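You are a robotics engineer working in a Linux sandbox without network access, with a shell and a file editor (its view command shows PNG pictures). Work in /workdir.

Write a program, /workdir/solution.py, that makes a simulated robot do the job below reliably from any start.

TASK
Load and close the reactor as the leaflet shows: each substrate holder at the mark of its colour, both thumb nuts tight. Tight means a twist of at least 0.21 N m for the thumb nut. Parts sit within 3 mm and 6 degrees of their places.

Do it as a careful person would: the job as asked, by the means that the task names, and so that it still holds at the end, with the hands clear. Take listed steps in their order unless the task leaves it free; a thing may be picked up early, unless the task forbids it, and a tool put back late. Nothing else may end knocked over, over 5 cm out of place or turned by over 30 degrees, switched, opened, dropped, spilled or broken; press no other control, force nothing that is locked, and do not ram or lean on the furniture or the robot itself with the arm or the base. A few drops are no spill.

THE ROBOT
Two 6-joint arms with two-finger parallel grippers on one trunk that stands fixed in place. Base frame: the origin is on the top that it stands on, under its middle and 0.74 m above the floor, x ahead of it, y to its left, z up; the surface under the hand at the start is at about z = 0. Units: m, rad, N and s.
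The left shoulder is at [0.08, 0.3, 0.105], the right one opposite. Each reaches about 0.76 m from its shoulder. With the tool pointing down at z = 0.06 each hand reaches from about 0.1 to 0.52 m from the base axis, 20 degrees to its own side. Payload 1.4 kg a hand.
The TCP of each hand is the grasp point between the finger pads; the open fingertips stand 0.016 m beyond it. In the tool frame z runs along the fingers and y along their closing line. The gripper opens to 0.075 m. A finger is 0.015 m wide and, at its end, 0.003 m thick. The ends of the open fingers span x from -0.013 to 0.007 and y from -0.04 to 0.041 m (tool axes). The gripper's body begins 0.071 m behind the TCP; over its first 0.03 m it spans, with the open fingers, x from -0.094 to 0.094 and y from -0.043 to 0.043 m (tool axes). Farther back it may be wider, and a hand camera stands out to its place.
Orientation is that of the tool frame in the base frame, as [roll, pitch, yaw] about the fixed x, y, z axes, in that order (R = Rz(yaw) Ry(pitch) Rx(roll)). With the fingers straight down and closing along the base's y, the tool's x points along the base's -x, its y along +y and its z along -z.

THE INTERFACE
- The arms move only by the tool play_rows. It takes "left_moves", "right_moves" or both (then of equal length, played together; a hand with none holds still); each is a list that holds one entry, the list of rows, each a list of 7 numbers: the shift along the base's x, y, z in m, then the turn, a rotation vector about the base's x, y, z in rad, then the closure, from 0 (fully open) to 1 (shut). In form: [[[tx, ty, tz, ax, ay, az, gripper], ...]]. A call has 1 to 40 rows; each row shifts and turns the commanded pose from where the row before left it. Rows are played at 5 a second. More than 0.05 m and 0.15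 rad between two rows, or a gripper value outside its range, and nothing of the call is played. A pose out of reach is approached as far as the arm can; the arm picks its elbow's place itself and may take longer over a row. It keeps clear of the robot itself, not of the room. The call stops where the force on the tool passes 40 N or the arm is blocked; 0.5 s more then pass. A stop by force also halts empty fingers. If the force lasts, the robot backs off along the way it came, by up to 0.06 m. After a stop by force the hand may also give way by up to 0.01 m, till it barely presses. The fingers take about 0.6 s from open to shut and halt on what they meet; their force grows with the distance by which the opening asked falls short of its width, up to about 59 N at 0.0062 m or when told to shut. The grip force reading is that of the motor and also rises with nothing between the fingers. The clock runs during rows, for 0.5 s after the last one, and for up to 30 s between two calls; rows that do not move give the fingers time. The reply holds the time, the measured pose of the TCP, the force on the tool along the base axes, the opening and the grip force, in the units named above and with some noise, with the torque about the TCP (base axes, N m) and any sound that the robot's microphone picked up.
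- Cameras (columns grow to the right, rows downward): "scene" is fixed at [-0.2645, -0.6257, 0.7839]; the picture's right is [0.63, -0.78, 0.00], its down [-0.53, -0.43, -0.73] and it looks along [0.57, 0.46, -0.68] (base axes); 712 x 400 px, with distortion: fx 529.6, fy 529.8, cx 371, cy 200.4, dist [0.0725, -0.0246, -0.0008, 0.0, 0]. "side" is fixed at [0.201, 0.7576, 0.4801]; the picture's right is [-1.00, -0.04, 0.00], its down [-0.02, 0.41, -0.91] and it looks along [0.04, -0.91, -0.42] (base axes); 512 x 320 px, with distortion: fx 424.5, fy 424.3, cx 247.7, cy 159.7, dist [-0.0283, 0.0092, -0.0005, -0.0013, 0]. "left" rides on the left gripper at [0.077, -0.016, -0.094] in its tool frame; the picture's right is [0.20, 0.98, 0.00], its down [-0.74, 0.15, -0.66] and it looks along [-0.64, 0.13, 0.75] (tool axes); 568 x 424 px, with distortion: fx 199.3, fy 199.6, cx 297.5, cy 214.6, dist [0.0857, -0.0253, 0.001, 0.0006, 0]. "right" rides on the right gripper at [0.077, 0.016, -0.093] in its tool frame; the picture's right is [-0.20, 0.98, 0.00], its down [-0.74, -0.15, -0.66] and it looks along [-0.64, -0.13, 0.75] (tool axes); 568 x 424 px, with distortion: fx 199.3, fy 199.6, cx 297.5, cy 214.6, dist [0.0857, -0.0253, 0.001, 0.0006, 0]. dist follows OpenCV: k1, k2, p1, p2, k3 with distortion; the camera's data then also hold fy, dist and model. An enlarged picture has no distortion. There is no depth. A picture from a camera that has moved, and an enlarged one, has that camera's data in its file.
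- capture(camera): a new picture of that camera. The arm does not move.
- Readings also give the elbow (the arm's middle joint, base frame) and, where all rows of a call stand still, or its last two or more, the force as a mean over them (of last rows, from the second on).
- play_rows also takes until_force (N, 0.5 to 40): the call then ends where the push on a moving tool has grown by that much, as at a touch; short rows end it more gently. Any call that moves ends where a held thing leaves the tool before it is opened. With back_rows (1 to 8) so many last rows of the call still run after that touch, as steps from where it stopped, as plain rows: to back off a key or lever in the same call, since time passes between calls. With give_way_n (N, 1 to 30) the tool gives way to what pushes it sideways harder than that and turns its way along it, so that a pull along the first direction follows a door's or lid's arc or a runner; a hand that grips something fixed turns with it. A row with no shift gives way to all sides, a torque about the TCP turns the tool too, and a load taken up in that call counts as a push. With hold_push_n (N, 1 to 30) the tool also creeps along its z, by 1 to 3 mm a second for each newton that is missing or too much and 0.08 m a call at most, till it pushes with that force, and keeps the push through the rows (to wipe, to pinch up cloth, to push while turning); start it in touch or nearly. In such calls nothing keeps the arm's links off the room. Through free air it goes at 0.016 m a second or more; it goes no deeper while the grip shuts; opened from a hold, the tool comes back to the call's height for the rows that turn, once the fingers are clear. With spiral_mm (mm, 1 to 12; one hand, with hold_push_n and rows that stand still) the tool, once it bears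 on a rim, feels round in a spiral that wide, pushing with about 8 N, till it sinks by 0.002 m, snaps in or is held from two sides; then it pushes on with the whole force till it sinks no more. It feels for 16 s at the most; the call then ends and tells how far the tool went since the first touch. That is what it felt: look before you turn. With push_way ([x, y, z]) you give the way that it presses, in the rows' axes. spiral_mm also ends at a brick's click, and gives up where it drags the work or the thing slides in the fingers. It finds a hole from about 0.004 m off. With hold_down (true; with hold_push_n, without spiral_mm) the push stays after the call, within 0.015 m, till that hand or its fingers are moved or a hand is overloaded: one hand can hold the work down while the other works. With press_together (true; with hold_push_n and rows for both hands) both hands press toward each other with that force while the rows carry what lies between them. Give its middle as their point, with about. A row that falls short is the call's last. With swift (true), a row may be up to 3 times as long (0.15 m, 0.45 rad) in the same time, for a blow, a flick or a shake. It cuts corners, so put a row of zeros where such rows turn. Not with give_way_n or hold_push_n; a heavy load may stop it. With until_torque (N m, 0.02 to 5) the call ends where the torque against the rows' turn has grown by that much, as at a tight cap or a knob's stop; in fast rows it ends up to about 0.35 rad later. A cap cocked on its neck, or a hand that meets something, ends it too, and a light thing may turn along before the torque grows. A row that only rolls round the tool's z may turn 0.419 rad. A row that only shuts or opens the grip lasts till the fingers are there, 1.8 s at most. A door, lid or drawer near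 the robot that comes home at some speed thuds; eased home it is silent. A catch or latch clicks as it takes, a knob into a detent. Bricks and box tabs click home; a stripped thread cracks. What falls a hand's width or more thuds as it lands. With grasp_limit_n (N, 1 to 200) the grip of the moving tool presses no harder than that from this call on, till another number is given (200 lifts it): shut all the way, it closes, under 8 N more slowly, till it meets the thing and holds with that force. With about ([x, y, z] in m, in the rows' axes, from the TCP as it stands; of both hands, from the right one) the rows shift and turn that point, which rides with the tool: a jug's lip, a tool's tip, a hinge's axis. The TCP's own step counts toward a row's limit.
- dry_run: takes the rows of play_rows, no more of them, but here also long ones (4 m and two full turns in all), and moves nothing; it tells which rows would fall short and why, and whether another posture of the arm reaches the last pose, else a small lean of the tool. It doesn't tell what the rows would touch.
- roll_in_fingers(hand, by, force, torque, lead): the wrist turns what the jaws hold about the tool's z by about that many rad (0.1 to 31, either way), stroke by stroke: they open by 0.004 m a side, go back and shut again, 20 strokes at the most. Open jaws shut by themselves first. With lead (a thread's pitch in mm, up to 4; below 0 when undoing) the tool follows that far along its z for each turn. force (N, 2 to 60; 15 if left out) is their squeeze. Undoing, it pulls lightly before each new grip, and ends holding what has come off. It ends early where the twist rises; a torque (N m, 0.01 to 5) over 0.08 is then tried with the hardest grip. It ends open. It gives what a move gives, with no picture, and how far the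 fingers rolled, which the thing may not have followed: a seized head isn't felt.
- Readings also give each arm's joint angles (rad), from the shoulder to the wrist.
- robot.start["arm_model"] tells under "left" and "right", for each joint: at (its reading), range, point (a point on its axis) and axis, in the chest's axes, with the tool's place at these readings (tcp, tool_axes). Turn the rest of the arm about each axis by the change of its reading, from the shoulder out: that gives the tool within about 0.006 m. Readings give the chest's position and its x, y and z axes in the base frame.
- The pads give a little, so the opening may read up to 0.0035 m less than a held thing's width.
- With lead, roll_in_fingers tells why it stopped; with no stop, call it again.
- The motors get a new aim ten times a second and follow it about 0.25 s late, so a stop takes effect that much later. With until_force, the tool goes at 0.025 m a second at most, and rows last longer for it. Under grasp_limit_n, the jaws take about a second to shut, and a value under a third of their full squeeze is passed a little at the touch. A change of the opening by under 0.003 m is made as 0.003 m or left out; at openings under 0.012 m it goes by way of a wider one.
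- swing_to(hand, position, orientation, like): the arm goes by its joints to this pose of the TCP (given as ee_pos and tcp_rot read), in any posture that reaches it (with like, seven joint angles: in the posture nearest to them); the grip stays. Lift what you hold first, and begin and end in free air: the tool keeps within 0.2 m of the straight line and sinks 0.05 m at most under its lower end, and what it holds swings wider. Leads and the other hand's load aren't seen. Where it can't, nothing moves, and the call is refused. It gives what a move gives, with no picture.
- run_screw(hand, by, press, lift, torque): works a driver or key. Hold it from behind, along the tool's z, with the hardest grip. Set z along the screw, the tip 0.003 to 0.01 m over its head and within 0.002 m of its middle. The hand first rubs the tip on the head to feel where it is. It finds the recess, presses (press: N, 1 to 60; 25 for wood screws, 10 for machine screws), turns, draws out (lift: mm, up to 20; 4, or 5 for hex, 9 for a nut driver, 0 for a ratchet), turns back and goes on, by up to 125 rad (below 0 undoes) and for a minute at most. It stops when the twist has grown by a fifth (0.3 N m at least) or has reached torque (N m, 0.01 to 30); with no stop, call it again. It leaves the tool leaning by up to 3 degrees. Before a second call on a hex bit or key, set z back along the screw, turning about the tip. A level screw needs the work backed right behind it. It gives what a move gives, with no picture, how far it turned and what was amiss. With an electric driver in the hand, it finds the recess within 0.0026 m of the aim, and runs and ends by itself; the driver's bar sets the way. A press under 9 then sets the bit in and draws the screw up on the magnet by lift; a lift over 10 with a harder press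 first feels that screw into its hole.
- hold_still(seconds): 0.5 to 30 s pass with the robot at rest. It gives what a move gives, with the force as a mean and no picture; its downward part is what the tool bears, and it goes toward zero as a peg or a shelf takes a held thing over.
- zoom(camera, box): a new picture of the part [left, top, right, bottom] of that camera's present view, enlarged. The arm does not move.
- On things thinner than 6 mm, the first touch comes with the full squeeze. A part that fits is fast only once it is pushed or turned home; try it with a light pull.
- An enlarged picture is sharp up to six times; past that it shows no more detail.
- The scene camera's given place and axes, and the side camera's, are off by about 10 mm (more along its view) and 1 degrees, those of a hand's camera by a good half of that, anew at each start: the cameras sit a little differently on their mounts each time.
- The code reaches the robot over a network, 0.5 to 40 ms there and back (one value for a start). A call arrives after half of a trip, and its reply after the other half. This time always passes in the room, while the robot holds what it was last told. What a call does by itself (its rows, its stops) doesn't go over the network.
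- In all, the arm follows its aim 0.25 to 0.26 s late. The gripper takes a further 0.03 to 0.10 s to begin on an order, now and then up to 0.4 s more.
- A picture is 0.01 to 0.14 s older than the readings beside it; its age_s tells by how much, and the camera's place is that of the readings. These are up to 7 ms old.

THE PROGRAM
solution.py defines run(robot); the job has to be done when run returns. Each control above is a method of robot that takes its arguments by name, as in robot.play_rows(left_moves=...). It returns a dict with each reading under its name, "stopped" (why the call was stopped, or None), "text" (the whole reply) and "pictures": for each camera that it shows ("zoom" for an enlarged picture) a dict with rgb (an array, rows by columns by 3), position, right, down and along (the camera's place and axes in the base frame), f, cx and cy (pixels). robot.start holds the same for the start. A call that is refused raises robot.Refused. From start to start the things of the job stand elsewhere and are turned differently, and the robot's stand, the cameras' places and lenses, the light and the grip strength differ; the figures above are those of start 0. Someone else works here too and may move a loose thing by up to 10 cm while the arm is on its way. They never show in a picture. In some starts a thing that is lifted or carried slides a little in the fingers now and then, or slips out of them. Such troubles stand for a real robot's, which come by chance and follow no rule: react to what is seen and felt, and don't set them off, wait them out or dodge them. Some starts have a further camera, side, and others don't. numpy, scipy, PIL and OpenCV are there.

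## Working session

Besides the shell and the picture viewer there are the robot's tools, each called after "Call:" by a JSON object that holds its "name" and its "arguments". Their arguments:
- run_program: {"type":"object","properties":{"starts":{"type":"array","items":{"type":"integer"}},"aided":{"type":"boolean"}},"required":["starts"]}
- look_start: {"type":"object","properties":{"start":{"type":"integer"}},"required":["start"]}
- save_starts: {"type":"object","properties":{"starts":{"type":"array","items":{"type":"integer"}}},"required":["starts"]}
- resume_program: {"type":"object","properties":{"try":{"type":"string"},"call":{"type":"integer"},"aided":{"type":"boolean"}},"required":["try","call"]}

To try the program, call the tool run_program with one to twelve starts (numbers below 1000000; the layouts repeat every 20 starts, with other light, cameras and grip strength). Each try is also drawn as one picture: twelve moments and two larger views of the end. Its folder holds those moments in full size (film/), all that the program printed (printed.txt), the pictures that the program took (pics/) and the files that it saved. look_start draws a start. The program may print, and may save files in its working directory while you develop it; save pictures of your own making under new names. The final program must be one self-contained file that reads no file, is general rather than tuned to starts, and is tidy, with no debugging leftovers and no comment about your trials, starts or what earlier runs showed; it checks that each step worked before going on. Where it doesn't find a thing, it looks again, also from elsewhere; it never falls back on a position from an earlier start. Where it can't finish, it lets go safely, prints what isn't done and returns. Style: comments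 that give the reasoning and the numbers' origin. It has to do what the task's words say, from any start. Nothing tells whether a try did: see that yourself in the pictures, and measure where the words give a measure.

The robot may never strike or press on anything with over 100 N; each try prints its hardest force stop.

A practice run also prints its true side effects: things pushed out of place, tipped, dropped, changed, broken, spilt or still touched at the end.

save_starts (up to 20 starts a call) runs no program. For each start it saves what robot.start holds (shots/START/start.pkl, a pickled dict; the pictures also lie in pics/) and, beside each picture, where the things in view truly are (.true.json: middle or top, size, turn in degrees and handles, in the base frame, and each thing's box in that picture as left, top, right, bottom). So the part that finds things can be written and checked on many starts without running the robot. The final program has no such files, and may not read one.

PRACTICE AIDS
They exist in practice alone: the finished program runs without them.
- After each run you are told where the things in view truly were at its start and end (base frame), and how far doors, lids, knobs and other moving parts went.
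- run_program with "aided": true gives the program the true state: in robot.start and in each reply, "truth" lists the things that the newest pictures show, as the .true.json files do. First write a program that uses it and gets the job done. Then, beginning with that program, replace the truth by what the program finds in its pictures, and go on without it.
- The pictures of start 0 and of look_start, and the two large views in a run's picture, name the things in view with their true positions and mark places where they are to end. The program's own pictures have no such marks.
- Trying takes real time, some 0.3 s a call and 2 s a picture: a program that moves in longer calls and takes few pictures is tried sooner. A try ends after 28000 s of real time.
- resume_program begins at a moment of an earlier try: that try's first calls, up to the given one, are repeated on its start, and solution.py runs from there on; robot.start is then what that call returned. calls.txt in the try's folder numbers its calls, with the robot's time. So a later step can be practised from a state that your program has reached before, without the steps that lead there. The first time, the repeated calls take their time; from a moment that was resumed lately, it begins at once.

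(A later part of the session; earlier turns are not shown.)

```bash
cd /workdir && cat src/00_head.py src/05_dbg.py src/10_geom.py src/20_shape.py src/25_models.py
```

```text
"""Load and close the reactor: liners, substrate holders, lids, clamp bar, spring packs, thumb nuts.

The arms are soft and their readings are off by degrees, while the fits leave about a millimetre.
So everything is measured with the hand cameras, by fitting the parts' known shapes to edges:

1. Each hand looks at the block from many postures, which gives its place and the arm's errors.
2. The table is surveyed for the parts, and for what has to be kept clear of.
3. Each part is inspected, picked up and brought over its place. There the camera shows both the
   block and the part in the fingers, and the part is lined up, lowered and pressed home.
4. The nuts are turned stroke by stroke until the twist shows that they are tight.

Every step is checked. After a mishap the robot frees its hands, looks again and goes on from there.
"""

import pickle, time  #DBG
_dbg_file = [None]  #DBG
_clock = [0, 0]  #DBG
def dbg(*words):  #DBG
    import numpy  #DBG
    numpy.set_printoptions(precision=2, suppress=True, linewidth=220)  #DBG
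    if _dbg_file[0] is None: return  #DBG
    print(f'[{_clock[0]} {_clock[1]:.0f}s]', *[f'{w:.4g}' if isinstance(w, float) else w for w in words], file=_dbg_file[0], flush=True)  #DBG
def keep(name, thing):  #DBG
    if _dbg_file[0] is not None:  #DBG
        with open('kept.pkl', 'ab') as f: pickle.dump((name, _clock[0], thing), f)  #DBG
class Log:  #DBG
    def __init__(s, robot):  #DBG
        s._r = robot; s.start = robot.start; s.Refused = robot.Refused; s._f = open('log.pkl', 'wb'); s._n = 0  #DBG
        _dbg_file[0] = open('dbg.txt', 'w'); s.truth = robot.start.get('truth'); s._put('start', {}, robot.start)  #DBG
    def _put(s, name, kw, r):  #DBG
        d = dict(r); d['pictures'] = {c: {k: v for k, v in p.items() if k != 'rgb'} for c, p in r.get('pictures', {}).items()}  #DBG
        _clock[:] = s._n, r.get('time', _clock[1]); s.last = r  #DBG
        if r.get('truth'): s.truth = r['truth']  #DBG
        pickle.dump((s._n, name, kw, d, time.time()), s._f); s._f.flush(); s._n += 1  #DBG
        extra = [x for x in r['text'].split('\n') if x and not x.startswith(('left_', 'right_', 'time:', 'chest ')) and 'allow a turn' not in x]  #DBG
        if name not in ('zoom', 'capture') and (extra or r.get('stopped')): dbg('REPLY', name, r.get('stopped'), extra)  #DBG
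    def __getattr__(s, name):  #DBG
        def f(**kw):  #DBG
            r = getattr(s._r, name)(**kw); s._put(name, kw, r); return r  #DBG
        return f  #DBG
def snapshot(w):  #DBG
    keep('state', dict(arms=[{k: getattr(a, k) for k in ('errors', 'mount', 'command', 'joints', 'closure', 'opening', 'grip', 'trim', 'drift', 'table')} | {'held': w.parts.index(a.held) if a.held else None} for a in w.arms], block=w.block.frame, colours=w.colours, heaps=w.heaps, boards=[(b.shape.corners.max(0), b.frame) for b in w.boards], parts=[(p.kind.name, p.frame, p.colour, p.place) for p in w.parts]))  #DBG
import collections
import contextlib
import functools
import itertools
import math

import cv2
import numpy as np
from scipy.spatial import ConvexHull, cKDTree
from scipy.spatial.transform import Rotation

MM = 0.001
DEG = math.pi / 180
EX, EY, UP = np.eye(3)
CHANCE = np.random.default_rng(0)  # views and detours are found by sampling


# ---------------------------------------------------------------------------------------------
# Rigid motions
# ---------------------------------------------------------------------------------------------

def rot(vector):
    """Rotation matrix of a rotation vector."""
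    return cv2.Rodrigues(np.asarray(vector, float))[0]


def rotvec(matrix):
    """Rotation vector of a rotation matrix (OpenCV rounds very small turns to zero)."""
    sine = 0.5 * np.array([matrix[2, 1] - matrix[1, 2], matrix[0, 2] - matrix[2, 0],
                           matrix[1, 0] - matrix[0, 1]])
    if np.trace(matrix) > 2.9999:
        return sine
    return cv2.Rodrigues(np.ascontiguousarray(matrix))[0].ravel()


def norm(vector):
    return float(np.linalg.norm(vector))


def unit(vectors):
    return vectors / np.maximum(np.linalg.norm(vectors, axis=-1, keepdims=True), 1e-12)


def wrap(angle):
    return (angle + math.pi) % (2 * math.pi) - math.pi


def heading(vector):
    return math.atan2(vector[1], vector[0])


def angle_between(a, b):
    return math.acos(np.clip(unit(a) @ unit(b), -1, 1))


def turn_onto(a, b):
    """The shortest rotation that takes direction a to direction b."""
    axis = np.cross(a, b)
    if norm(axis) < 1e-9:
        axis = np.cross(a, [0.6, 0.8, 0.01])
    return rot(unit(axis) * angle_between(a, b))


def pose(rotation=np.eye(3), at=(0, 0, 0)):
    frame = np.eye(4)
    frame[:3, :3], frame[:3, 3] = rotation, at
    return frame


def inverse(frame):
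    return np.linalg.inv(frame)  # transposing would let rounding errors grow in chained corrections


def apply(frame, points):
    return np.asarray(points) @ frame[:3, :3].T + frame[:3, 3]


def shifted(frame, shift):
    return pose(frame[:3, :3], frame[:3, 3] + shift)


def moved(frame, step):
    """The frame shifted by step[:3] and turned by step[3:] about its own origin (base axes)."""
    return pose(rot(step[3:]) @ frame[:3, :3], frame[:3, 3] + step[:3])


def step_between(a, b):
    """The step that moves frame a to frame b."""
    return np.concatenate([b[:3, 3] - a[:3, 3], rotvec(b[:3, :3] @ a[:3, :3].T)])


# ---------------------------------------------------------------------------------------------
# Shapes: the edges that a camera can see, and convex solids for hiding and collision tests
# ---------------------------------------------------------------------------------------------

class Solid:
    """A convex solid, kept as the planes that bound it."""

    def __init__(self, corners):
        self.corners = np.asarray(corners, float)
        planes = np.unique(ConvexHull(self.corners).equations.round(6), axis=0)
        self.normals, self.offsets = planes[:, :3], planes[:, 3]
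        self.middle = (self.corners.min(0) + self.corners.max(0)) / 2
        self.radius = np.linalg.norm(self.corners - self.middle, axis=1).max()

    def distance(self, points):
        """A lower bound of each point's distance; below zero inside."""
        return (points @ self.normals.T + self.offsets).max(1)

    def skin(self, spacing):
        """Points that cover the surface."""
        ticks = [np.linspace(low, high, math.ceil((high - low) / spacing) + 1)
                 for low, high in zip(self.corners.min(0), self.corners.max(0))]
        grid = np.stack(np.meshgrid(*ticks), -1).reshape(-1, 3)
        heights = grid @ self.normals.T + self.offsets
        onto = grid - heights.max(1, keepdims=True) * self.normals[heights.argmax(1)]
        near = (np.abs(heights.max(1)) < spacing / 2) & (self.distance(onto) < 0.2 * MM)
        return np.vstack([onto[near], self.corners])

    def top(self, points, up):
        """How far above each point the solid's upper side lies; zero beside the solid."""
        rate = self.normals @ up + 1e-15
        cut = -(points @ self.normals.T + self.offsets) / rate
        top, bottom = cut[:, rate > 0].min(1), cut[:, rate < 0].max(1)
        return np.where(top > bottom, top, 0)

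    def hides(self, eye, points, grow):
        """Which lines of sight pass through the solid, grown by that much?"""
        sight = points - eye
        off_line = np.linalg.norm(np.cross(unit(sight), self.middle - eye), axis=1)
        near = off_line < self.radius + 2 * abs(grow)
        if near.any():
            start = self.normals @ eye + self.offsets - grow
            rate = sight[near] @ self.normals.T + 1e-15
            cut = -start / rate
            enter = np.where(rate < 0, cut, 0).max(1)
            leave = np.where(rate > 0, cut, 1).min(1)
            near[near] = np.maximum(enter, 0) < np.minimum(leave, 1)
        return near


class Shape:
    """Points on edges, each with its direction, the normals of the two faces that meet there
    and the weight that it has where both faces show (on the outline it weighs 1).
    The builders take millimetres."""

    def __init__(self, spacing):
        self.spacing = spacing
        self.edges = np.zeros((0, 13))
        self.solids = []
        self.mouth = None

    def skin(self):
        return np.vstack([solid.skin(np.clip(solid.radius / 8, 2.5 * MM, 5 * MM)) for solid in self.solids])

    def corners(self):
        return np.vstack([solid.corners for solid in self.solids])

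    def edge(self, a, b, normal_1, normal_2, crease):
        count = max(1, round(norm(b - a) / self.spacing))
        points = a + np.outer((np.arange(count) + 0.5) / count, b - a)
        rest = np.concatenate([unit(b - a), normal_1, normal_2, [crease]])
        self.edges = np.vstack([self.edges, np.hstack([points * MM, np.tile(rest, (count, 1))])])

    def loft(self, rings, creases, upright_crease):
        """Edges of the surface through level rings. They run up the outside and down a hole;
        level faces adjoin the first and the last one."""
        rings = np.asarray(rings, float)
        onward = np.roll(rings, -1, axis=1)
        faces = unit(np.cross(onward[:-1] - rings[:-1], rings[1:] - rings[:-1]))
        level = np.tile(UP * np.sign(rings[-1, 0, 2] - rings[0, 0, 2]), (1, rings.shape[1], 1))
        faces = np.concatenate([-level, faces, level])
        for i, j in np.ndindex(rings.shape[:2]):
            if creases[i] is not None:
                self.edge(rings[i, j], onward[i, j], faces[i, j], faces[i + 1, j], creases[i])
            if i and upright_crease is not None:
                self.edge(rings[i - 1, j], rings[i, j], faces[i, j - 1], faces[i, j], upright_crease)

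    @staticmethod
    def ring(radius, z, x, sides):
        angles = (np.arange(sides) + 0.5) * 2 * math.pi / sides
        return np.c_[x + radius * np.cos(angles), radius * np.sin(angles), np.full(sides, z)]

    def drum(self, radius, low, high, x=0.0, bevel=0.0, sides=48, crease=1.0):
        if bevel:
            profile = [(radius - bevel, low), (radius, low + bevel),
                       (radius, high - bevel), (radius - bevel, high)]
            creases = [0, 0.3, 0.3, 0]
        else:
            profile, creases = [(radius, low), (radius, high)], [crease, crease]
        self.loft([self.ring(r, z, x, sides) for r, z in profile], creases, 0)
        corners = [self.ring(r, z, x, min(sides, 16)) for r, z in profile]
        self.solids.append(Solid(np.vstack(corners) * MM))
        return self

    def box(self, half_x, half_y, low, high, crease=1.0):
        rings = [[(i * half_x, j * half_y, z) for i, j in ((1, 1), (-1, 1), (-1, -1), (1, -1))]
                 for z in (low, high)]
        self.loft(rings, [crease, crease], crease / 3)
        self.solids.append(Solid(np.vstack(rings) * MM))
        return self

    def outline(self, corners, normal):
        """A closed figure on a flat face."""
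        corners = np.asarray(corners, float)
        for a, b in zip(corners, np.roll(corners, -1, axis=0)):
            self.edge(a, b, normal, normal, 1.0)
        return self

    def hole(self, radius, z, facing=1, x=0.0):
        return self.outline(self.ring(radius, z, x, 48 if radius > 8 else 24), UP * facing)

    def well(self, radius, floor, mouth):
        self.mouth = np.array([radius, floor, mouth]) * MM
        return self.hole(radius, floor).hole(radius, mouth)


# All sizes were measured with the hand cameras. The block's frame lies on the table under its
# middle, with x through the bores and the colour marks on its -y side.
BLOCK_TOP = 56.2 * MM
STUD_TOP = 116 * MM
BORES = (-56 * MM, 0.0, 56 * MM)
STUDS = (-98 * MM, 98 * MM)
MARK_Y = -29.5 * MM
BOARD_TOP = 8 * MM
RISER_TOP = 20 * MM  # two strips of wood hold the bar off its board
COLOURS = ('blue', 'orange', 'green')


def block_shape():
    top = BLOCK_TOP / MM
    shape = Shape(3).box(120, 50, 0, 10.2, crease=0.3).box(110.1, 35.2, 10.2, top)
    for x in np.array(BORES) / MM:
        shape.hole(18.35, top, x=x)
        shape.outline([(x - 14, -35.2, top), (x + 14, -35.2, top), (x + 14, -24, top),
                       (x - 14, -24, top)], UP)
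    for x in np.array(STUDS) / MM:
        shape.drum(4, top - 0.8, STUD_TOP / MM, x, bevel=0.8, sides=24)
    return shape


BLOCK = block_shape()
FLIP = pose(rot(EX * math.pi))


class Kind:
    """A kind of part. Its frame lies in its middle, with z pointing up once it is in the reactor.
    In mm: its width between the fingers; how far these reach down it; and the height of its
    underside as it begins to enter, and when it is home. It can be held at so many turns about z,
    and goes in with either of so many ends up. Its weight (N) is given where it bends the arm."""

    def __init__(self, name, shape, width, bite, entry, seat, turns=36, ends=1, weight=0.0):
        self.name, self.shape, self.turns = name, shape, np.arange(turns) * 2 * math.pi / turns
        self.ends, self.weight = [np.eye(4), FLIP][:ends], weight
        self.width, self.bite, self.entry, self.seat = np.array([width, bite, entry, seat]) * MM
        self.half = shape.corners[:, 2].max()

    def fills(self, opening):
        """Whether shut fingers that read this opening can be holding such a part (the pads give)."""
        return abs(opening + 1 * MM - self.width) < 3 * MM


LINER = Kind('liner', Shape(2.5).drum(18.12, -26, 26, bevel=1.2).well(14.08, -22, 24.8), 36, 12, 56.2, 20)
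HOLDER = Kind('holder', Shape(2).drum(12.82, -30, -22.8, bevel=0.8).drum(11.8, 14.1, 30, bevel=0.8), 24, 9, 72, 24)
LID = Kind('lid', Shape(2.5).drum(22.12, -12.5, 12.5, bevel=0.9).hole(19, -12.5, facing=-1), 44, 14, 72, 65)
BAR = Kind('clamp bar', Shape(3).box(113.8, 16.9, -3.3, 3.3).hole(5.1, 3.5, x=-98).hole(5.1, 3.5, x=98),
           34, 5.5, 116, 90, turns=2, weight=4.2)
SPRING = Kind('spring pack', Shape(1.5).drum(11.08, -6, 6, crease=0.3).hole(5.6, 6).hole(5.6, -6, facing=-1),
              22, 9, 116, 97, ends=2)
NUT = Kind('thumb nut', Shape(1.5).drum(16.15, -4, 8.5, sides=12).drum(9, -8.5, -4).hole(4.35, 8.5)
           .hole(4.35, -8.5, facing=-1), 31, 11, 116, 114.4, turns=12)
NUT_DOWN = 109 * MM  # a nut is put on its stud's tip, and from there screwed down onto the spring pack
# The leaflet's steps in their order: a kind of part, and its place along the block.
LEAFLET = [*itertools.product((LINER, HOLDER, LID), BORES), (BAR, 0.0), *itertools.product((SPRING, NUT), STUDS)]

FULL_OPENING = 75 * MM
FINGERTIP = 16 * MM
# Sections of a finger from its root to its tip, in mm and tool axes:
# z, least x, most x, and how far its inner and outer faces lie beyond half the opening.
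FINGER = ((-46, -60.6, 7, 3.1, 22.2), (-11, -28.9, 7, 0.8, 7.65), (16, -5, 7, 0, 2.85))


@functools.lru_cache(maxsize=64)
def hand_shape(opening):
    """The fingers' outline, and solids for the fingers, their wings and the rail."""
    shape, half = Shape(1.5), opening / MM / 2
    boxes = [((-90, 8), (-55, 55), (-90, -52))]
    for side in (1, -1):
        rings = []
        for z, back, front, inner, outer in FINGER:
            low, high = sorted((side * (half + inner), side * (half + outer)))
            rings.append([(front, high, z), (back, high, z), (back, low, z), (front, low, z)])
        shape.loft(rings, [None, 0, 0], 0)
        shape.solids += [Solid(np.vstack(pair) * MM) for pair in zip(rings, rings[1:])]
        boxes.append(((-94, 8), (side * (half + 3), side * (half + 27)), (-72, -45)))
    shape.solids += [Solid(np.array(list(itertools.product(*box))) * MM) for box in boxes]
    return shape
```

```bash
cd /workdir && cat src/30_fit.py
```

```text
# ---------------------------------------------------------------------------------------------
# Fitting shapes to the edges in pictures
# ---------------------------------------------------------------------------------------------

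class Body:
    """A shape at a pose in the base frame."""

    def __init__(self, shape, frame):
        self.shape, self.frame = shape, frame

    @property
    def at(self):
        return self.frame[:3, 3]

    @property
    def axis(self):
        return self.frame[:3, 2]

    @property
    def corners(self):
        return apply(self.frame, self.shape.corners)

    @property
    def dots(self):
        """Some sixty points spread over the surface."""
        skin = self.shape.skin
        return apply(self.frame, skin[np.linspace(0, len(skin) - 1, 61).astype(int)])

    def is_buried(self, others):
        """Whether it lies deeper in one of the others than an error of height could explain."""
        return any((solid.distance(apply(inverse(body.frame), self.dots + 8 * MM * UP)) < -2 * MM).mean() > 0.1
                   for body in others for solid in body.shape.solids)

    def hides(self, eye, points, grow):
        back = inverse(self.frame)
        eye, points = apply(back, eye), apply(back, points)
        hidden = np.zeros(len(points), bool)
        for solid in self.shape.solids:
            hidden |= solid.hides(eye, points, grow)
        return hidden

    def edges_in(self, view, others=()):
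        """Points, directions (both in the body's axes) and weights of the edges in view."""
        edges = self.shape.edges
        sight = unit(apply(inverse(self.frame), view.at) - edges[:, :3])
        first, second = (sight * edges[:, 6:9]).sum(1), (sight * edges[:, 9:12]).sum(1)
        # A crease next to a face that is seen edge-on can't be told from the outline.
        weights = np.where(first * second < 0, 1.0, edges[:, 12] * (np.minimum(first, second) > 0.1))
        if self.shape.mouth is not None:  # the floor of a well shows only through its mouth
            radius, floor, mouth = self.shape.mouth
            passing = edges[:, :2] + sight[:, :2] * (mouth - floor) / np.maximum(sight[:, 2:], 1e-3)
            weights[np.isclose(edges[:, 2], floor) & (np.linalg.norm(passing, axis=1) > radius - MM)] = 0
        edges, weights = edges[weights > 0], weights[weights > 0]
        points = apply(self.frame, edges[:, :3])
        shown = view.contains(points)
        for body in [self] * (len(self.shape.solids) > 1) + [other for other in others if other is not self]:
            grow = -0.15 * MM if body is self else 0.7 * MM
            shown[shown] = ~body.hides(view.at, points[shown], grow)
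        return edges[shown, :3], edges[shown, 3:6], weights[shown]


class Part(Body):
    def __init__(self, kind, frame, colour=None):
        super().__init__(kind.shape, frame)
        self.kind, self.colour = kind, colour
        self.place = None  # along the block, once it has been put in
        self.taken_from = frame

    @property
    def name(self):
        return f'{self.colour} {self.kind.name}' if self.colour else self.kind.name


def joined(bodies):
    """The bodies as one, with the frame of the first."""
    shape = Shape(bodies[0].shape.spacing)
    for body in bodies:
        into = inverse(bodies[0].frame) @ body.frame
        edges = body.shape.edges.copy()
        edges[:, :12] = (edges[:, :12].reshape(-1, 4, 3) @ into[:3, :3].T).reshape(-1, 12)
        edges[:, :3] += into[:3, 3]
        shape.edges = np.vstack([shape.edges, edges])
        shape.solids += [Solid(apply(into, solid.corners)) for solid in body.shape.solids]
    return Body(shape, bodies[0].frame)


class View:
    """A picture without distortion; frame holds its right, down and along axes and its place."""

    def __init__(self, picture, frame):
        self.rgb = picture['rgb']
        self.focal = picture['f']
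        self.centre = np.array([picture['cx'], picture['cy']]) - 0.5  # given from the pixels' corner
        self.size = np.array(self.rgb.shape[1::-1])
        self.frame = frame
        # A lens blurs light, not grey levels: only in light does an edge keep its place.
        self.light = cv2.GaussianBlur(self.rgb.astype(np.float32) ** 2, (0, 0), 0.8)

    @property
    def at(self):
        return self.frame[:3, 3]

    def project(self, points):
        local = (points - self.at) @ self.frame[:3, :3]
        return self.focal * local[..., :2] / np.maximum(local[..., 2:], MM) + self.centre

    def rays(self, pixels):
        flat = (np.asarray(pixels) - self.centre) / self.focal
        return unit(flat @ self.frame[:3, :2].T + self.frame[:3, 2])

    def on_level(self, pixels, height):
        rays = self.rays(pixels)
        return self.at + rays * (height - self.at[2]) / np.minimum(rays[..., 2:], -1e-3)

    def contains(self, points, border=4):
        pixels = self.project(points)
        return ((pixels > border) & (pixels < self.size - 1 - border)).all(-1)

    def pixels_per_metre(self, point):
        return self.focal / max((point - self.at) @ self.frame[:3, 2], 0.03)

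    def sample(self, pixels, image=None):
        return cv2.remap(self.light if image is None else image, pixels.astype(np.float32), None,
                         cv2.INTER_LINEAR, borderMode=cv2.BORDER_REPLICATE)

    def edge_normals(self, points, directions):
        """Pixels of edge points, the edges' normals in the picture, and by how many pixels each
        edge moves across itself per metre that its point moves."""
        pixels = self.project(points)
        along = unit(self.project(points + 1e-4 * directions) - pixels)
        normals = along[:, ::-1] * [1, -1]
        depth = (points - self.at) @ self.frame[:3, 2]
        rate = np.c_[self.focal * normals, -((pixels - self.centre) * normals).sum(1)]
        return pixels, normals, rate @ self.frame[:3, :3].T / depth[:, None]

    def nearest_edges(self, pixels, normals, reach):
        """Offset of the likeliest edge along each normal, and how distinct it is (0 to 1)."""
        steps = np.arange(-math.ceil(reach) - 2, math.ceil(reach) + 3)
        line = pixels[:, None] + steps[:, None] * normals[:, None]
        aside = 1.5 * (normals[:, ::-1] * [1, -1])[:, None]
        left, middle, right = (self.sample(line + k * aside) for k in (-1, 0, 1))
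        profile = (left + middle + right) / 3
        across = np.linalg.norm(profile[:, 2:] - profile[:, :-2], axis=2) / 2
        lengthwise = np.linalg.norm(right - left, axis=2)[:, 2:-2] / 3
        before, here, after = across[:, :-2], across[:, 1:-1], across[:, 2:]
        # Grain gives slopes of about 1 grey level a pixel; an edge that runs askew counts less.
        slope = (here - 1.5 * lengthwise) / (2 * np.sqrt(profile[:, 2:-2].mean(2) + 25))
        slope = np.maximum(slope - 0.7, 0) * ((here >= before) & (here > after))
        distinct = slope / (slope + 3)
        best = (distinct * np.exp(-0.7 * (steps[2:-2] / reach) ** 2)).argmax(1)
        pick = np.arange(len(pixels)), best
        bend = np.minimum(before[pick] - 2 * here[pick] + after[pick], -1e-6)
        fine = np.clip(0.5 * (before[pick] - after[pick]) / bend, -0.5, 0.5)
        return steps[2:-2][best] + fine, distinct[pick]


def leeway(shift, turn, axes=np.eye(3)):
    """Inverse covariance of a pose from its spreads (one number, or one for each of the axes)."""
    both = np.kron(np.eye(2), axes)
    return both @ np.diag(np.concatenate([np.ones(3) * shift, np.ones(3) * turn]) ** -2.0) @ both.T


def fit(views, bodies, free, reaches, others=()):
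    """Move the views and bodies in free ({thing: leeway}) until the bodies' edges lie on those
    in the pictures. Edges are sought within each of the reaches (m) in turn.
    Returns the covariance of each pose that was moved."""
    slot = {thing: slice(6 * i, 6 * i + 6) for i, thing in enumerate(free)}
    expected = {thing: thing.frame for thing in free}
    scene = list(bodies) + list(others)
    for reach in reaches:
        matches = []
        for view, body in itertools.product(views, bodies):
            points, directions, weights = body.edges_in(view, scene)
            if len(points) < 6:
                continue
            pixels, normals, _ = view.edge_normals(apply(body.frame, points),
                                                   directions @ body.frame[:3, :3].T)
            width = np.clip(reach * view.pixels_per_metre(body.at), 1.5, 60)
            offsets, distinct = view.nearest_edges(pixels, normals, width)
            matches.append((view, body, points, directions, pixels + offsets[:, None] * normals,
                            weights * distinct, width))
        for tighten in (1.0, 0.5, 0.3):
            matrix, vector = np.zeros((6 * len(free),) * 2), np.zeros(6 * len(free))
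            for thing, weight in free.items():
                matrix[slot[thing], slot[thing]] = weight
                vector[slot[thing]] = weight @ step_between(thing.frame, expected[thing])
            for view, body, points, directions, found, weights, width in matches:
                points = apply(body.frame, points)
                pixels, normals, rate = view.edge_normals(points, directions @ body.frame[:3, :3].T)
                misses = ((found - pixels) * normals).sum(1)
                rows = np.zeros((len(points), len(vector)))
                for thing, sign in ((body, 1), (view, -1)):
                    if thing in slot:
                        rows[:, slot[thing]] = sign * np.c_[rate, np.cross(points - thing.at, rate)]
                # Neighbouring points share their errors, so each counts as good to 1.5 pixels only.
                trust = weights / (1 + (misses / (tighten * width)) ** 2) ** 2 / max(1.5, width / 3) ** 2
                matrix += rows.T @ (rows * trust[:, None])
                vector += rows.T @ (misses * trust)
            step = np.linalg.solve(matrix, vector)
            for thing in free:
                thing.frame = moved(thing.frame, step[slot[thing]])
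    covariance = np.linalg.inv(matrix)
    return {thing: covariance[slot[thing], slot[thing]] for thing in free}


def support(view, body, others=(), within=0.6 * MM):
    """The share of the body's visible edges that the picture bears out, and their length (mm)."""
    points, directions, weights = body.edges_in(view, others)
    if len(points) < 6:
        return 0.0, 0
    pixels, normals, _ = view.edge_normals(apply(body.frame, points), directions @ body.frame[:3, :3].T)
    width = max(1.2, within * view.pixels_per_metre(body.at))
    offsets, distinct = view.nearest_edges(pixels, normals, width)
    borne_out = np.minimum(2.5 * distinct, 1) * (np.abs(offsets) < width)
    return float(borne_out @ weights / weights.sum()), weights.sum() * body.shape.spacing
```

```bash
cd /workdir && cat src/40_arm.py src/45_room.py
```

```text
# ---------------------------------------------------------------------------------------------
# The arms
# ---------------------------------------------------------------------------------------------

class Trouble(Exception):
    """A step did not work; the caller looks again and tries anew."""


class NoWay(Trouble):
    """No clear way was found, and nothing has moved."""


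class Halted(Trouble):
    """The robot ended a move before its last row."""


def turns_about(axis, point, angles):
    """Frames (one for each angle) that turn about base axis 0, 1 or 2 through a point."""
    i, j = (axis + 1) % 3, (axis + 2) % 3
    frames = np.tile(np.eye(4), np.shape(angles) + (1, 1))
    frames[..., i, i] = frames[..., j, j] = np.cos(angles)
    frames[..., j, i] = np.sin(angles)
    frames[..., i, j] = -frames[..., j, i]
    frames[..., :3, 3] = point - frames[..., :3, :3] @ point
    return frames


def spread(frames, points):
    """The points (n x 3) as carried by each of the frames."""
    return np.asarray(points) @ np.swapaxes(frames[..., :3, :3], -1, -2) + frames[..., None, :3, 3]


def squared_up(axes):
    """The rotation matrix nearest to three rounded axes."""
    u, _, v = np.linalg.svd(np.array(axes, float).T)
    return u @ v


class Linkage:
    """Kinematics of an arm as its motors read it. All methods also take stacks of poses."""

    JOINTS = [0, 1, 3, 4, 5, 6]  # the third of the seven readings is a dummy
    # In this posture the joints' axes lie along the base's z, y, y, y, x and z.
    SQUARE = np.array([0, 0, 1, 1, 1, 0]) * math.pi / 2
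    AXES = (2, 1, 1, 1, 0, 2)

    def __init__(self, start, name):
        model = start['arm_model'][name]
        at, points, axes, self.range = (np.array(model[key], float)[self.JOINTS]
                                        for key in ('at', 'point', 'axis', 'range'))
        frame = pose(squared_up(start['chest axes']), start['chest position'])
        self.points, self.signs = np.zeros((6, 3)), np.zeros(6)
        for i in range(6):
            self.points[i] = apply(frame, points[i])
            self.signs[i] = np.sign((frame[:3, :3] @ axes[i])[self.AXES[i]])
            turn = rot(unit(axes[i]) * (self.SQUARE[i] - at[i]))
            frame = frame @ pose(turn, points[i] - turn @ points[i])
        self.square_tool = frame @ pose(squared_up(model['tool_axes']), model['tcp'])
        self.wrist = np.append(self.points[5, :2], self.points[4, 2])  # where the last two axes meet
        self.bones = np.diff(self.flat(np.vstack([self.points[:4], self.wrist])))

    @staticmethod
    def flat(points):
        """Points in the arm's plane as z + ix, which a turn about y multiplies by exp(i angle)."""
        return points[..., 2] + 1j * points[..., 0]

    def links(self, joints):
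        angles = (joints - self.SQUARE) * self.signs
        turns = (turns_about(self.AXES[i], self.points[i], angles[..., i]) for i in range(6))
        return list(itertools.accumulate(turns, np.matmul))

    def forward(self, joints):
        return self.links(joints)[-1] @ self.square_tool

    def backward(self, tools):
        """Joint angles with the elbow up; not a number where the arm is too short."""
        motion = tools @ inverse(self.square_tool)
        wrist = spread(motion, [self.wrist])[..., 0, :] - self.points[0]
        swing = np.arctan2(wrist[..., 1], wrist[..., 0])
        motion = turns_about(2, self.points[0], -swing) @ motion
        pitch = np.arctan2(motion[..., 0, 2], motion[..., 2, 2])
        tilt = -np.arcsin(np.clip(motion[..., 1, 2], -1, 1))
        roll = np.arctan2(motion[..., 1, 0], motion[..., 1, 1])
        _, upper, lower, cuff = self.bones
        aim = self.flat(spread(motion, [self.wrist])[..., 0, :] - self.points[1]) - cuff * np.exp(1j * pitch)
        cosine = (abs(aim) ** 2 - abs(upper) ** 2 - abs(lower) ** 2) / abs(2 * upper * lower)
        bend = np.arccos(np.clip(cosine, -1, 1)) - np.angle(lower / upper)
        lift = np.angle(aim / (upper + lower * np.exp(1j * bend)))
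        angles = np.stack([swing, lift, bend, pitch - lift - bend, tilt, roll], -1)
        return np.where(np.abs(cosine)[..., None] < 1, angles * self.signs + self.SQUARE, np.nan)

    def rates(self, joints, point):
        """Shift of a point on the hand, and the hand's turn, per radian of each joint (6 x 6)."""
        columns = []
        for i, link in enumerate(self.links(joints)):
            axis = link[:3, self.AXES[i]] * self.signs[i]
            columns.append(np.append(np.cross(axis, point - apply(link, self.points[i])), axis))
        return np.array(columns).T

    def spare(self, joints):
        """How far (rad) the arm is from the nearest end of a joint's range, or from losing a degree
        of freedom: at the ends of the third and fifth joints, and with the wrist over its foot."""
        spare = np.minimum(joints - self.range[:, 0], self.range[:, 1] - joints)
        spare[..., [2, 4]] -= 0.25
        pitches = np.cumsum(((joints - self.SQUARE) * self.signs)[..., :4] * [0, 1, 1, 1], -1)
        wrist = np.exp(1j * pitches) @ self.bones
        return np.nan_to_num(np.minimum(spare.min(-1), np.angle(wrist) - 0.2), nan=-1.0)


PARKED = np.array([-0.7, -0.35, 1.65, 1.45, math.pi / 2, 0])  # drawn back, and swung to its own side


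class Arm:
    """One arm with its hand and camera. Poses given to it and by it are true ones: its readings
    are corrected by 18 errors (a zero for each joint, a step of the base, a step of the tool)."""

    ERROR_SPREAD = np.repeat([0.025, 0.05, 8 * MM, 0.006, 1 * MM, 0.005], 3)
    # A sliding joint trails its command by DRAG (rad), on top of a trim for the arm's sag that is
    # learnt as it moves. At rest it sticks harder, and so it starts with a jump of about 0.006 rad.
    DRAG = np.array([4.5, 14, 7, 9.5, 10.5, 6.5]) * 0.001
    STIFFNESS = np.array([80, 80, 80, 10, 10, 10])  # N m per rad

    def __init__(self, robot, name):
        self.robot, self.name = robot, name
        self.linkage = Linkage(robot.start, name)
        self.errors, self.trim = np.zeros(18), np.zeros(6)
        self.drift = np.eye(4)  # what the errors leave unexplained at the place where the hand works
        self.table = None  # its colour in this hand's camera
        self.closure = 0.0
        self.held, self.grip = None, None  # a part in the fingers, and its pose in the tool's frame
        self.take_readings(robot.start)
        self.command = self.joints
        picture = robot.start['pictures'][name]
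        camera = pose(squared_up([picture[key] for key in ('right', 'down', 'along')]), picture['position'])
        self.mount = self.nominal_mount = inverse(self.linkage.forward(self.joints)) @ camera

    def take_readings(self, reply):
        self.joints = np.array(reply[self.name + '_joint angles'])[Linkage.JOINTS]
        self.opening = reply[self.name + '_width']
        self.force = np.array(reply[self.name + '_contact_force'])
        self.torque = np.array(reply[self.name + '_moment'])

    def corrections(self):
        return self.drift @ moved(np.eye(4), self.errors[6:12]), moved(np.eye(4), self.errors[12:])

    def tool_at(self, joints):
        base, tip = self.corrections()
        return base @ self.linkage.forward(joints + self.errors[:6]) @ tip

    def joints_for(self, tools):
        base, tip = self.corrections()
        return self.linkage.backward(inverse(base) @ tools @ inverse(tip)) - self.errors[:6]

    def error_rates(self, joints):
        """The camera's step per unit of each error (6 x 18)."""
        tool = self.tool_at(joints)
        axes, camera = tool[:3, :3], (tool @ self.mount)[:3, 3]
        rates = np.zeros((6, 18))
        rates[:, :6] = self.linkage.rates(joints + self.errors[:6], camera - self.errors[6:9])
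        rates[:, 6:12], rates[:, 12:] = np.eye(6), np.kron(np.eye(2), axes)
        rates[:3, 9:12] = np.cross(np.eye(3), camera).T
        rates[:3, 15:] = np.cross(axes.T, camera - tool[:3, 3]).T
        return rates

    @property
    def tool(self):
        return self.tool_at(self.joints)

    @property
    def parked(self):
        return np.abs(self.joints - PARKED).max() < 0.08

    @property
    def load(self):
        return self.held.kind.weight if self.held else 0.0

    def hand(self):
        return Body(hand_shape(max(self.opening, 0.0)), self.tool)

    def balls(self, joints):
        """Centres and radii of balls that enclose the arm: five for its foot and upper arm,
        five for the forearm and wrist, five for the hand and its camera."""
        links, points = self.linkage.links(joints + self.errors[:6]), self.linkage.points
        centres = [spread(links[0], points[:1]), spread(links[1], np.linspace(points[1], points[2], 4)),
                   spread(links[2], np.linspace(points[2], points[3], 5)[1:]),
                   spread(links[3], [points[4] + 0.015 * EX]),
                   spread(links[5] @ self.linkage.square_tool,
                          [(-0.044, 0, -0.165), (-0.044, 0, -0.115), (-0.044, 0, -0.062),
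                           (-0.008, 0, -0.012), self.mount[:3, 3] + [0.006, 0, -0.007]])]
        radii = [0.06, 0.055, 0.04, 0.04, 0.06, 0.045, 0.045, 0.045, 0.05, 0.05, 0.045, 0.045, 0.075, 0.04, 0.025]
        return np.concatenate(centres, axis=-2) + self.errors[6:9], np.array(radii)

    def rows_needed(self, path, shift, turn):
        """For each leg of a path of the joints, the rows it takes at so many metres or radians a row."""
        tools = self.linkage.forward(path)
        steps = np.array([step_between(a, b) for a, b in zip(tools, tools[1:])]).reshape(-1, 2, 3)
        return (np.linalg.norm(steps, axis=2) / [shift, turn]).max(1) + 1e-9

    def play(self, commands, in_touch=False, **options):
        """Command the joint angles in turn, one a row."""
        commands = np.clip(commands, *(self.linkage.range + [0.004, -0.004]).T)
        if (self.linkage.spare(commands) < min(self.linkage.spare(self.command) - 0.03, -0.1)).any():
            raise Trouble(f'the {self.name} arm cannot reach there')
        corners = np.vstack([self.command, commands])
        commands = np.vstack([np.linspace(a, b, math.ceil(rows) + 1)[1:]
                              for a, b, rows in zip(corners, commands, self.rows_needed(corners, 0.047, 0.143))])
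        dragged = [self.joints]
        for command in commands - self.trim - self.load * self.bend(commands):
            dragged.append(np.clip(dragged[-1], command - self.DRAG, command + self.DRAG))
        for first in range(0, len(commands), 40):
            batch = commands[first:first + 40]
            tools = self.linkage.forward(np.vstack([self.command, batch]))
            rows = [step_between(a, b).tolist() + [self.closure] for a, b in zip(tools, tools[1:])]
            reply = self.robot.play_rows(**{self.name + '_moves': [rows]}, **options)
            self.take_readings(reply)
            self.command = batch[-1]
            if reply['stopped'] or 'out of reach' in reply['text'] and np.ptp(corners, axis=0).max() > 0.01:
                self.reset_command()
                raise Halted(f"the {self.name} arm stopped: {reply['stopped'] or 'out of reach'}")
        if not in_touch:
            slid = np.ptp(dragged, axis=0) > 0.003
            self.trim = np.clip(self.trim + 0.7 * slid * (dragged[-1] - self.joints), -0.05, 0.05)
        return reply

    def reset_command(self):
        """Rows count from the commanded pose, which is not known after a stop.
        A swing to where the arm already is sets it anew."""
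        self.trim = np.zeros(6)
        self.command = np.clip(self.joints + self.load * self.bend(self.joints), *(self.linkage.range + [0.02, -0.02]).T)
        tool = self.linkage.forward(self.command)
        dbg('RESET', self.name)  #DBG
        with contextlib.suppress(self.robot.Refused):
            self.take_readings(self.robot.swing_to(
                hand=self.name, position=tool[:3, 3].tolist(), like=np.insert(self.command, 2, 0).tolist(),
                orientation=Rotation.from_matrix(tool[:3, :3]).as_euler('xyz').tolist()))
            dbg('  reset done', (self.command - self.joints) * 1e3)  #DBG

    def follow(self, waypoints):
        """Go through the joint angles, easing in and out, and more slowly with a load."""
        if np.abs(self.trim).max() > 0.04:  # more than sag can explain
            self.reset_command()
        trim, pace, waypoints = self.trim, 0.7 if self.held else 1.0, np.array(waypoints)
        corners = np.vstack([self.command, waypoints + trim + self.load * self.bend(waypoints)])
        path = np.vstack([np.linspace(a, b, 20) for a, b in zip(corners, corners[1:])])
        rows = np.maximum(self.rows_needed(path, 0.035, 0.135), np.abs(np.diff(path, axis=0)).max(1) / 0.135)
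        done = np.append(0, np.cumsum(rows / pace))
        self.drift = np.eye(4)
        shares = np.cumsum([0.4] + [1] * max(0, math.ceil(done[-1] - 1.2)) + [0.6, 0.2, 0])
        self.play(np.array([np.interp(shares / shares[-1] * done[-1], done, joint) for joint in path.T]).T)
        for _ in range(3):  # a wrist joint may still be under way
            if (np.abs(waypoints[-1] - self.joints)[3:] > self.DRAG[3:] + 0.015).any():
                dbg('  waiting', (self.command - self.joints) * 1e3)  #DBG
                self.play([self.command] * 2)
                self.trim[3:] = trim[3:]

    def bend(self, joints):
        """How far each joint gives under one newton that pushes the TCP up."""
        heights = self.linkage.forward(joints[..., None, :] + 1e-6 * np.eye(7, 6))[..., 2, 3]
        return (heights[..., :6] - heights[..., 6:]) / 1e-6 / self.STIFFNESS

    def within_reach(self, tool):
        """Joint angles for the pose, leant outward about the TCP as far as the wrist needs."""
        across = unit(np.cross(tool[:3, 3] - self.linkage.points[0], UP))
        joints = self.joints_for(np.array([moved(tool, np.append([0, 0, 0], across * lean * DEG))
                                           for lean in range(50)]))
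        reached = self.linkage.spare(joints) > 0.025
        if not reached.any():
            raise Trouble(f'the {self.name} arm cannot reach there')
        return joints[reached.argmax()]

    def steer(self, path, in_touch=False, push=0.0, **options):
        """Take the joints along the path, leading each by its drag. At the end the lead is taken
        off, since a joint on the verge of sliding is shaken loose by the next one that moves.
        To push down (N), each joint is led further by as much as that force bends it."""
        path = np.vstack([self.joints, path])
        moving = np.ptp(path, axis=0) > 0.0025
        leads = moving * self.DRAG * np.sign(np.diff(path, axis=0))
        bent = path + (self.load - push) * self.bend(path)
        ready = np.linspace(self.command - self.trim, bent[0] + 0.8 * leads[0], 3)[1:]
        commands = np.vstack([ready, bent[1:] + leads, bent[-1] + leads[-1], bent[-1] + 0.2 * leads[-1]])
        self.play(commands + self.trim, in_touch or push > 0, **options)
        dbg('  steer', len(path), 'left', (path[-1] - self.joints) * 1e3, step_between(self.tool, self.tool_at(path[-1]))[:3] * 1e3, 'trim', (self.trim * 1e3).round(), 'F', self.force, self.torque)  #DBG

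    def relax(self):
        """Stop pushing against whatever the hand touches."""
        self.steer([self.joints], in_touch=True)

    def glide(self, tool, pace=6 * MM, **how):
        """Go straight to the pose at up to pace metres a row."""
        start = self.tool
        step = step_between(start, tool)
        count = math.ceil(max(norm(step[:3]) / pace, norm(step[3:]) / 0.05, 2))
        self.steer([self.within_reach(moved(start, share * step))
                    for share in np.arange(1, count + 1) / count], **how)

    def settle(self, tool, tolerance, patience=4):
        """Go to the pose, and correct until the readings put the TCP that close."""
        for _ in range(patience):
            self.glide(tool)
            if norm(tool[:3, 3] - self.tool[:3, 3]) < tolerance:
                break

    def shift(self, point, step, **how):
        """Move so that a point that rides on the tool makes the step."""
        self.glide(moved(pose(at=point), step) @ pose(at=-point) @ self.tool, **how)

    def wiggle(self, point, step, push, twist=0.0, sway=0.0):
        """Make the step while twisting to and fro about the vertical through the point, or swaying
        out and back on a spiral. Friction then works against that, and hardly against the push."""
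        start, path = pose(at=-point) @ self.tool, []
        for share in np.linspace(0, 1, 17)[1:]:
            aside = rot(UP * 4 * math.pi * share)[:, 0]
            frame = pose(rot(UP * twist * aside[1]), point + sway * math.sin(math.pi * share) * aside)
            path.append(self.within_reach(moved(frame, share * step) @ start))
        self.steer(path, push=push)

    def rates(self, point):
        return self.linkage.rates(self.joints + self.errors[:6], point)

    def nudge(self, point, step, turning):
        """Shift the point level (and turn it about the vertical) by less than the joints' jumps.
        Only the light wrist joints move, and each backs off first, so that it is already sliding
        when it gets to its goal. That repeats to 0.5 mm."""
        rates, change = self.rates(point), np.zeros(6)
        wanted, wrist = ([0, 1, 5], [3, 4, 5]) if turning else ([0, 1], [3, 4])
        change[wrist] = np.linalg.solve(rates[np.ix_(wanted, wrist)], step[wanted])
        goal = self.joints + change
        back = goal + (np.abs(change) > 0.0012) * np.where(rates[2] > 0.02, 0.018, -0.018)  # never downward
        self.steer(np.vstack([(self.joints + back) / 2, np.linspace(back, goal, 4)]))

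    def dip_way(self, point):
        """The point's step for each metre that the shoulder alone lowers it."""
        rate = self.rates(point)[:, 1]
        return rate / -rate[2]

    def dip(self, point, height, depth):
        """Lower the point through a height of free air and then by a depth, by the shoulder alone.
        That lies about as high as the work, so the way is nearly straight down, and friction holds
        all other joints where they are."""
        rate = self.rates(point)[2, 1]
        goal = self.joints[1] - (height + depth) / rate
        for _ in range(3):
            self.steer(self.joints + np.outer([1 / 3, 2 / 3, 1], np.eye(6)[1] * (goal - self.joints[1])), True)
            if (self.joints[1] - goal) * rate < depth + MM:
                break
            self.trim[1] += 0.5 * (goal - self.joints[1])  # a stretched arm sticks harder

    def set_fingers(self, opening, squeeze=200):
        self.closure = float(np.clip(1 - opening / FULL_OPENING, 0, 1))
        reply = self.play([self.command] * 3, in_touch=True, grasp_limit_n=squeeze)
        dbg('  fingers', opening, self.opening, reply[self.name + '_finger_force'])  #DBG

    def look(self, points=None, margin=0.0):
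        """A view from the hand's camera, enlarged to the points and margin metres around them."""
        whole = self.robot.start['pictures'][self.name]
        size = np.array(whole['rgb'].shape[1::-1])
        low, high = np.zeros(2), size
        if points is not None:
            local = apply(inverse(self.tool @ self.mount), points)
            local[:, 2] = np.maximum(local[:, 2], 0.03)
            flat = np.clip(local[:, :2] / local[:, 2:], -1.5, 1.5)
            square = (flat ** 2).sum(1, keepdims=True)
            bulge = 1 + whole['dist'][0] * square + whole['dist'][1] * square ** 2
            pixels = whole['f'] * flat * bulge + [whole['cx'], whole['cy']]
            around = whole['f'] * margin * np.sqrt(1 + square) / local[:, 2:]
            low, high = np.maximum((pixels - around).min(0), 0), np.minimum((pixels + around).max(0), size)
            half = np.maximum(high - low, size / 6) / 2  # past six times there is no more detail
            middle = np.clip((low + high) / 2, half, size - half)
            low, high = middle - half, middle + half
        box = [int(round(edge)) for edge in (*low, *high)]
        view = View(self.robot.zoom(camera=self.name, box=box)['pictures']['zoom'], self.tool @ self.mount)
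        view.hand, view.table = self.hand(), self.table
        keep('view', (self.name, view.frame, view.hand.frame, self.opening, self.table))  #DBG
        return view


# ---------------------------------------------------------------------------------------------
# Keeping clear
# ---------------------------------------------------------------------------------------------

class Room:
    """What one arm has to keep clear of: the table, a cloud of points, and the robot itself."""

    def __init__(self, arm, cloud, centres, radii):
        """The other arm is given as balls."""
        self.arm, self.tree = arm, cKDTree(cloud, balanced_tree=False)
        trunk = np.linspace([0, 0, 0], [-0.04, 0, 0.6], 9)  # the post between the arms
        self.other = np.vstack([centres, trunk]), np.append(radii, [0.1] * len(trunk))

    def gap(self, points, radii=0.0, horizon=0.03):
        """Least distance of each set of points (or balls) from things, up to the horizon."""
        distance = self.tree.query(points, distance_upper_bound=horizon + np.max(radii))[0]
        return np.minimum((np.minimum(distance, points[..., 2]) - radii).min(-1), horizon)

    def arm_gap(self, joints, with_fingers=True, horizon=0.03):
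        """Least gap around the arm in each posture. Without the fingers, it is left to the caller
        to look at these and at what they hold more closely."""
        centres, radii = self.arm.balls(joints)
        checked = list(range(6, 15)) if with_fingers else [6, 7, 8, 9, 10, 11, 14]
        gaps = [self.gap(centres[..., checked, :], radii[checked], horizon)]
        if with_fingers and self.arm.held:
            skin = self.arm.held.shape.skin
            load = spread(self.arm.tool_at(joints) @ self.arm.grip, skin[::len(skin) // 60])
            gaps.append(self.gap(load, 4 * MM, horizon))
            centres, radii = np.concatenate([centres, load], -2), np.append(radii, [4 * MM] * load.shape[-2])

        def between(first, others, other_radii):
            apart = np.linalg.norm(centres[..., first:, None, :] - others[..., None, :, :], axis=-1)
            return (apart - radii[first:, None] - other_radii).min((-1, -2))

        return np.min(gaps + [between(1, *self.other), between(11, centres[..., :5, :], radii[:5] + 0.01)], axis=0)

    def route(self, goal, margin=0.02):
        """Joint angles to go through on the way to the goal, or None."""
        start, linkage = self.arm.command, self.arm.linkage
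        ends = np.array([start, goal])
        end_gaps, end_balls = self.arm_gap(ends), self.arm.balls(ends)[0]

        def is_clear(waypoints):
            path = np.vstack([np.linspace(a, b, 2 + int(np.abs(b - a).max() / 0.04))
                              for a, b in zip([start] + waypoints, waypoints)])
            # The ends may lie closer to things than the margin; then the gap has to open steadily.
            away = np.linalg.norm(self.arm.balls(path)[0][:, None] - end_balls, axis=-1).max(-1)
            needed = np.minimum((end_gaps - 2 * MM + 0.25 * away).min(1), margin)
            return (linkage.spare(path) >= min(linkage.spare(start), 0)).all() and (self.arm_gap(path) >= needed).all()

        def raised(joints, size):  # the shoulder leans back and the forearm comes up
            change = size * CHANCE.uniform([-0.3, -1, -0.8, -0.8, -0.5, -0.5], [0.3, 0.1, 0.3, 0.2, 0.5, 0.5])
            return np.clip(joints + change, linkage.range[:, 0] + 0.02, linkage.range[:, 1] - 0.02)

        if is_clear([goal]):
            return [goal]
        for size in np.linspace(0.1, 1.0, 40):
            for detour in ([raised((start + goal) / 2, size)], [raised(start, size), raised(goal, size)]):
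                if is_clear(detour + [goal]):
                    return detour + [goal]
        return None

    def go_to_first(self, goals):
        """Move to the first of the postures to which there is a way."""
        for goal in [*goals[:3], *goals[3:150:25]]:  # the first ones tend to be alike
            waypoints = self.route(goal)
            if waypoints:
                return self.arm.follow(waypoints)
        raise NoWay(f'no clear way for the {self.arm.name} arm')

    def viewpoints(self, points, distances, slants, margin=0.025, count=20000):
        """Clear postures that show the points, and the camera's frame in each. The camera's
        distance and its slant from the vertical lie in the given ranges."""
        def axes_about(z, hint):
            x = unit(np.cross(hint, z))
            return np.stack([x, np.cross(z, x), z], -1)

        bearing, slant = CHANCE.uniform(0, 2 * math.pi, count), CHANCE.uniform(*slants, count)
        outward = np.c_[np.sin(slant) * np.cos(bearing), np.sin(slant) * np.sin(bearing), np.cos(slant)]
        # The fingers fill the middle of the picture's lower half, so the aim lies in the upper one.
        aim = unit(CHANCE.uniform([-0.6, -0.6, 1], [0.6, -0.2, 1], (count, 3)))
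        cameras = np.tile(np.eye(4), (count, 1, 1))
        cameras[:, :3, :3] = (axes_about(-outward, CHANCE.normal(size=(count, 3)))
                              @ axes_about(aim, EY).swapaxes(1, 2))
        cameras[:, :3, 3] = (points.min(0) + points.max(0)) / 2 + outward * CHANCE.uniform(*distances, (count, 1))
        joints = self.arm.joints_for(cameras @ inverse(self.arm.mount))
        # Near a stretched elbow or a folded wrist the arm is slow to come to rest.
        good = (self.arm.linkage.spare(joints) > 0.03) & (joints[:, 2] > 0.9) & (np.sin(joints[:, 4]) > 0.55)
        good[good] = self.arm_gap(joints[good], horizon=margin) >= margin
        local = (points - cameras[:, None, :3, 3]) @ cameras[:, :3, :3]
        across, down = np.moveaxis(local[..., :2] / np.maximum(local[..., 2:], MM), -1, 0)
        shown = good * ((np.abs(across) < 1.2) & (down > -0.92) & (down < 0.1)).mean(1)
        good &= shown >= 0.95 * shown.max()
        return joints[good], cameras[good]
```

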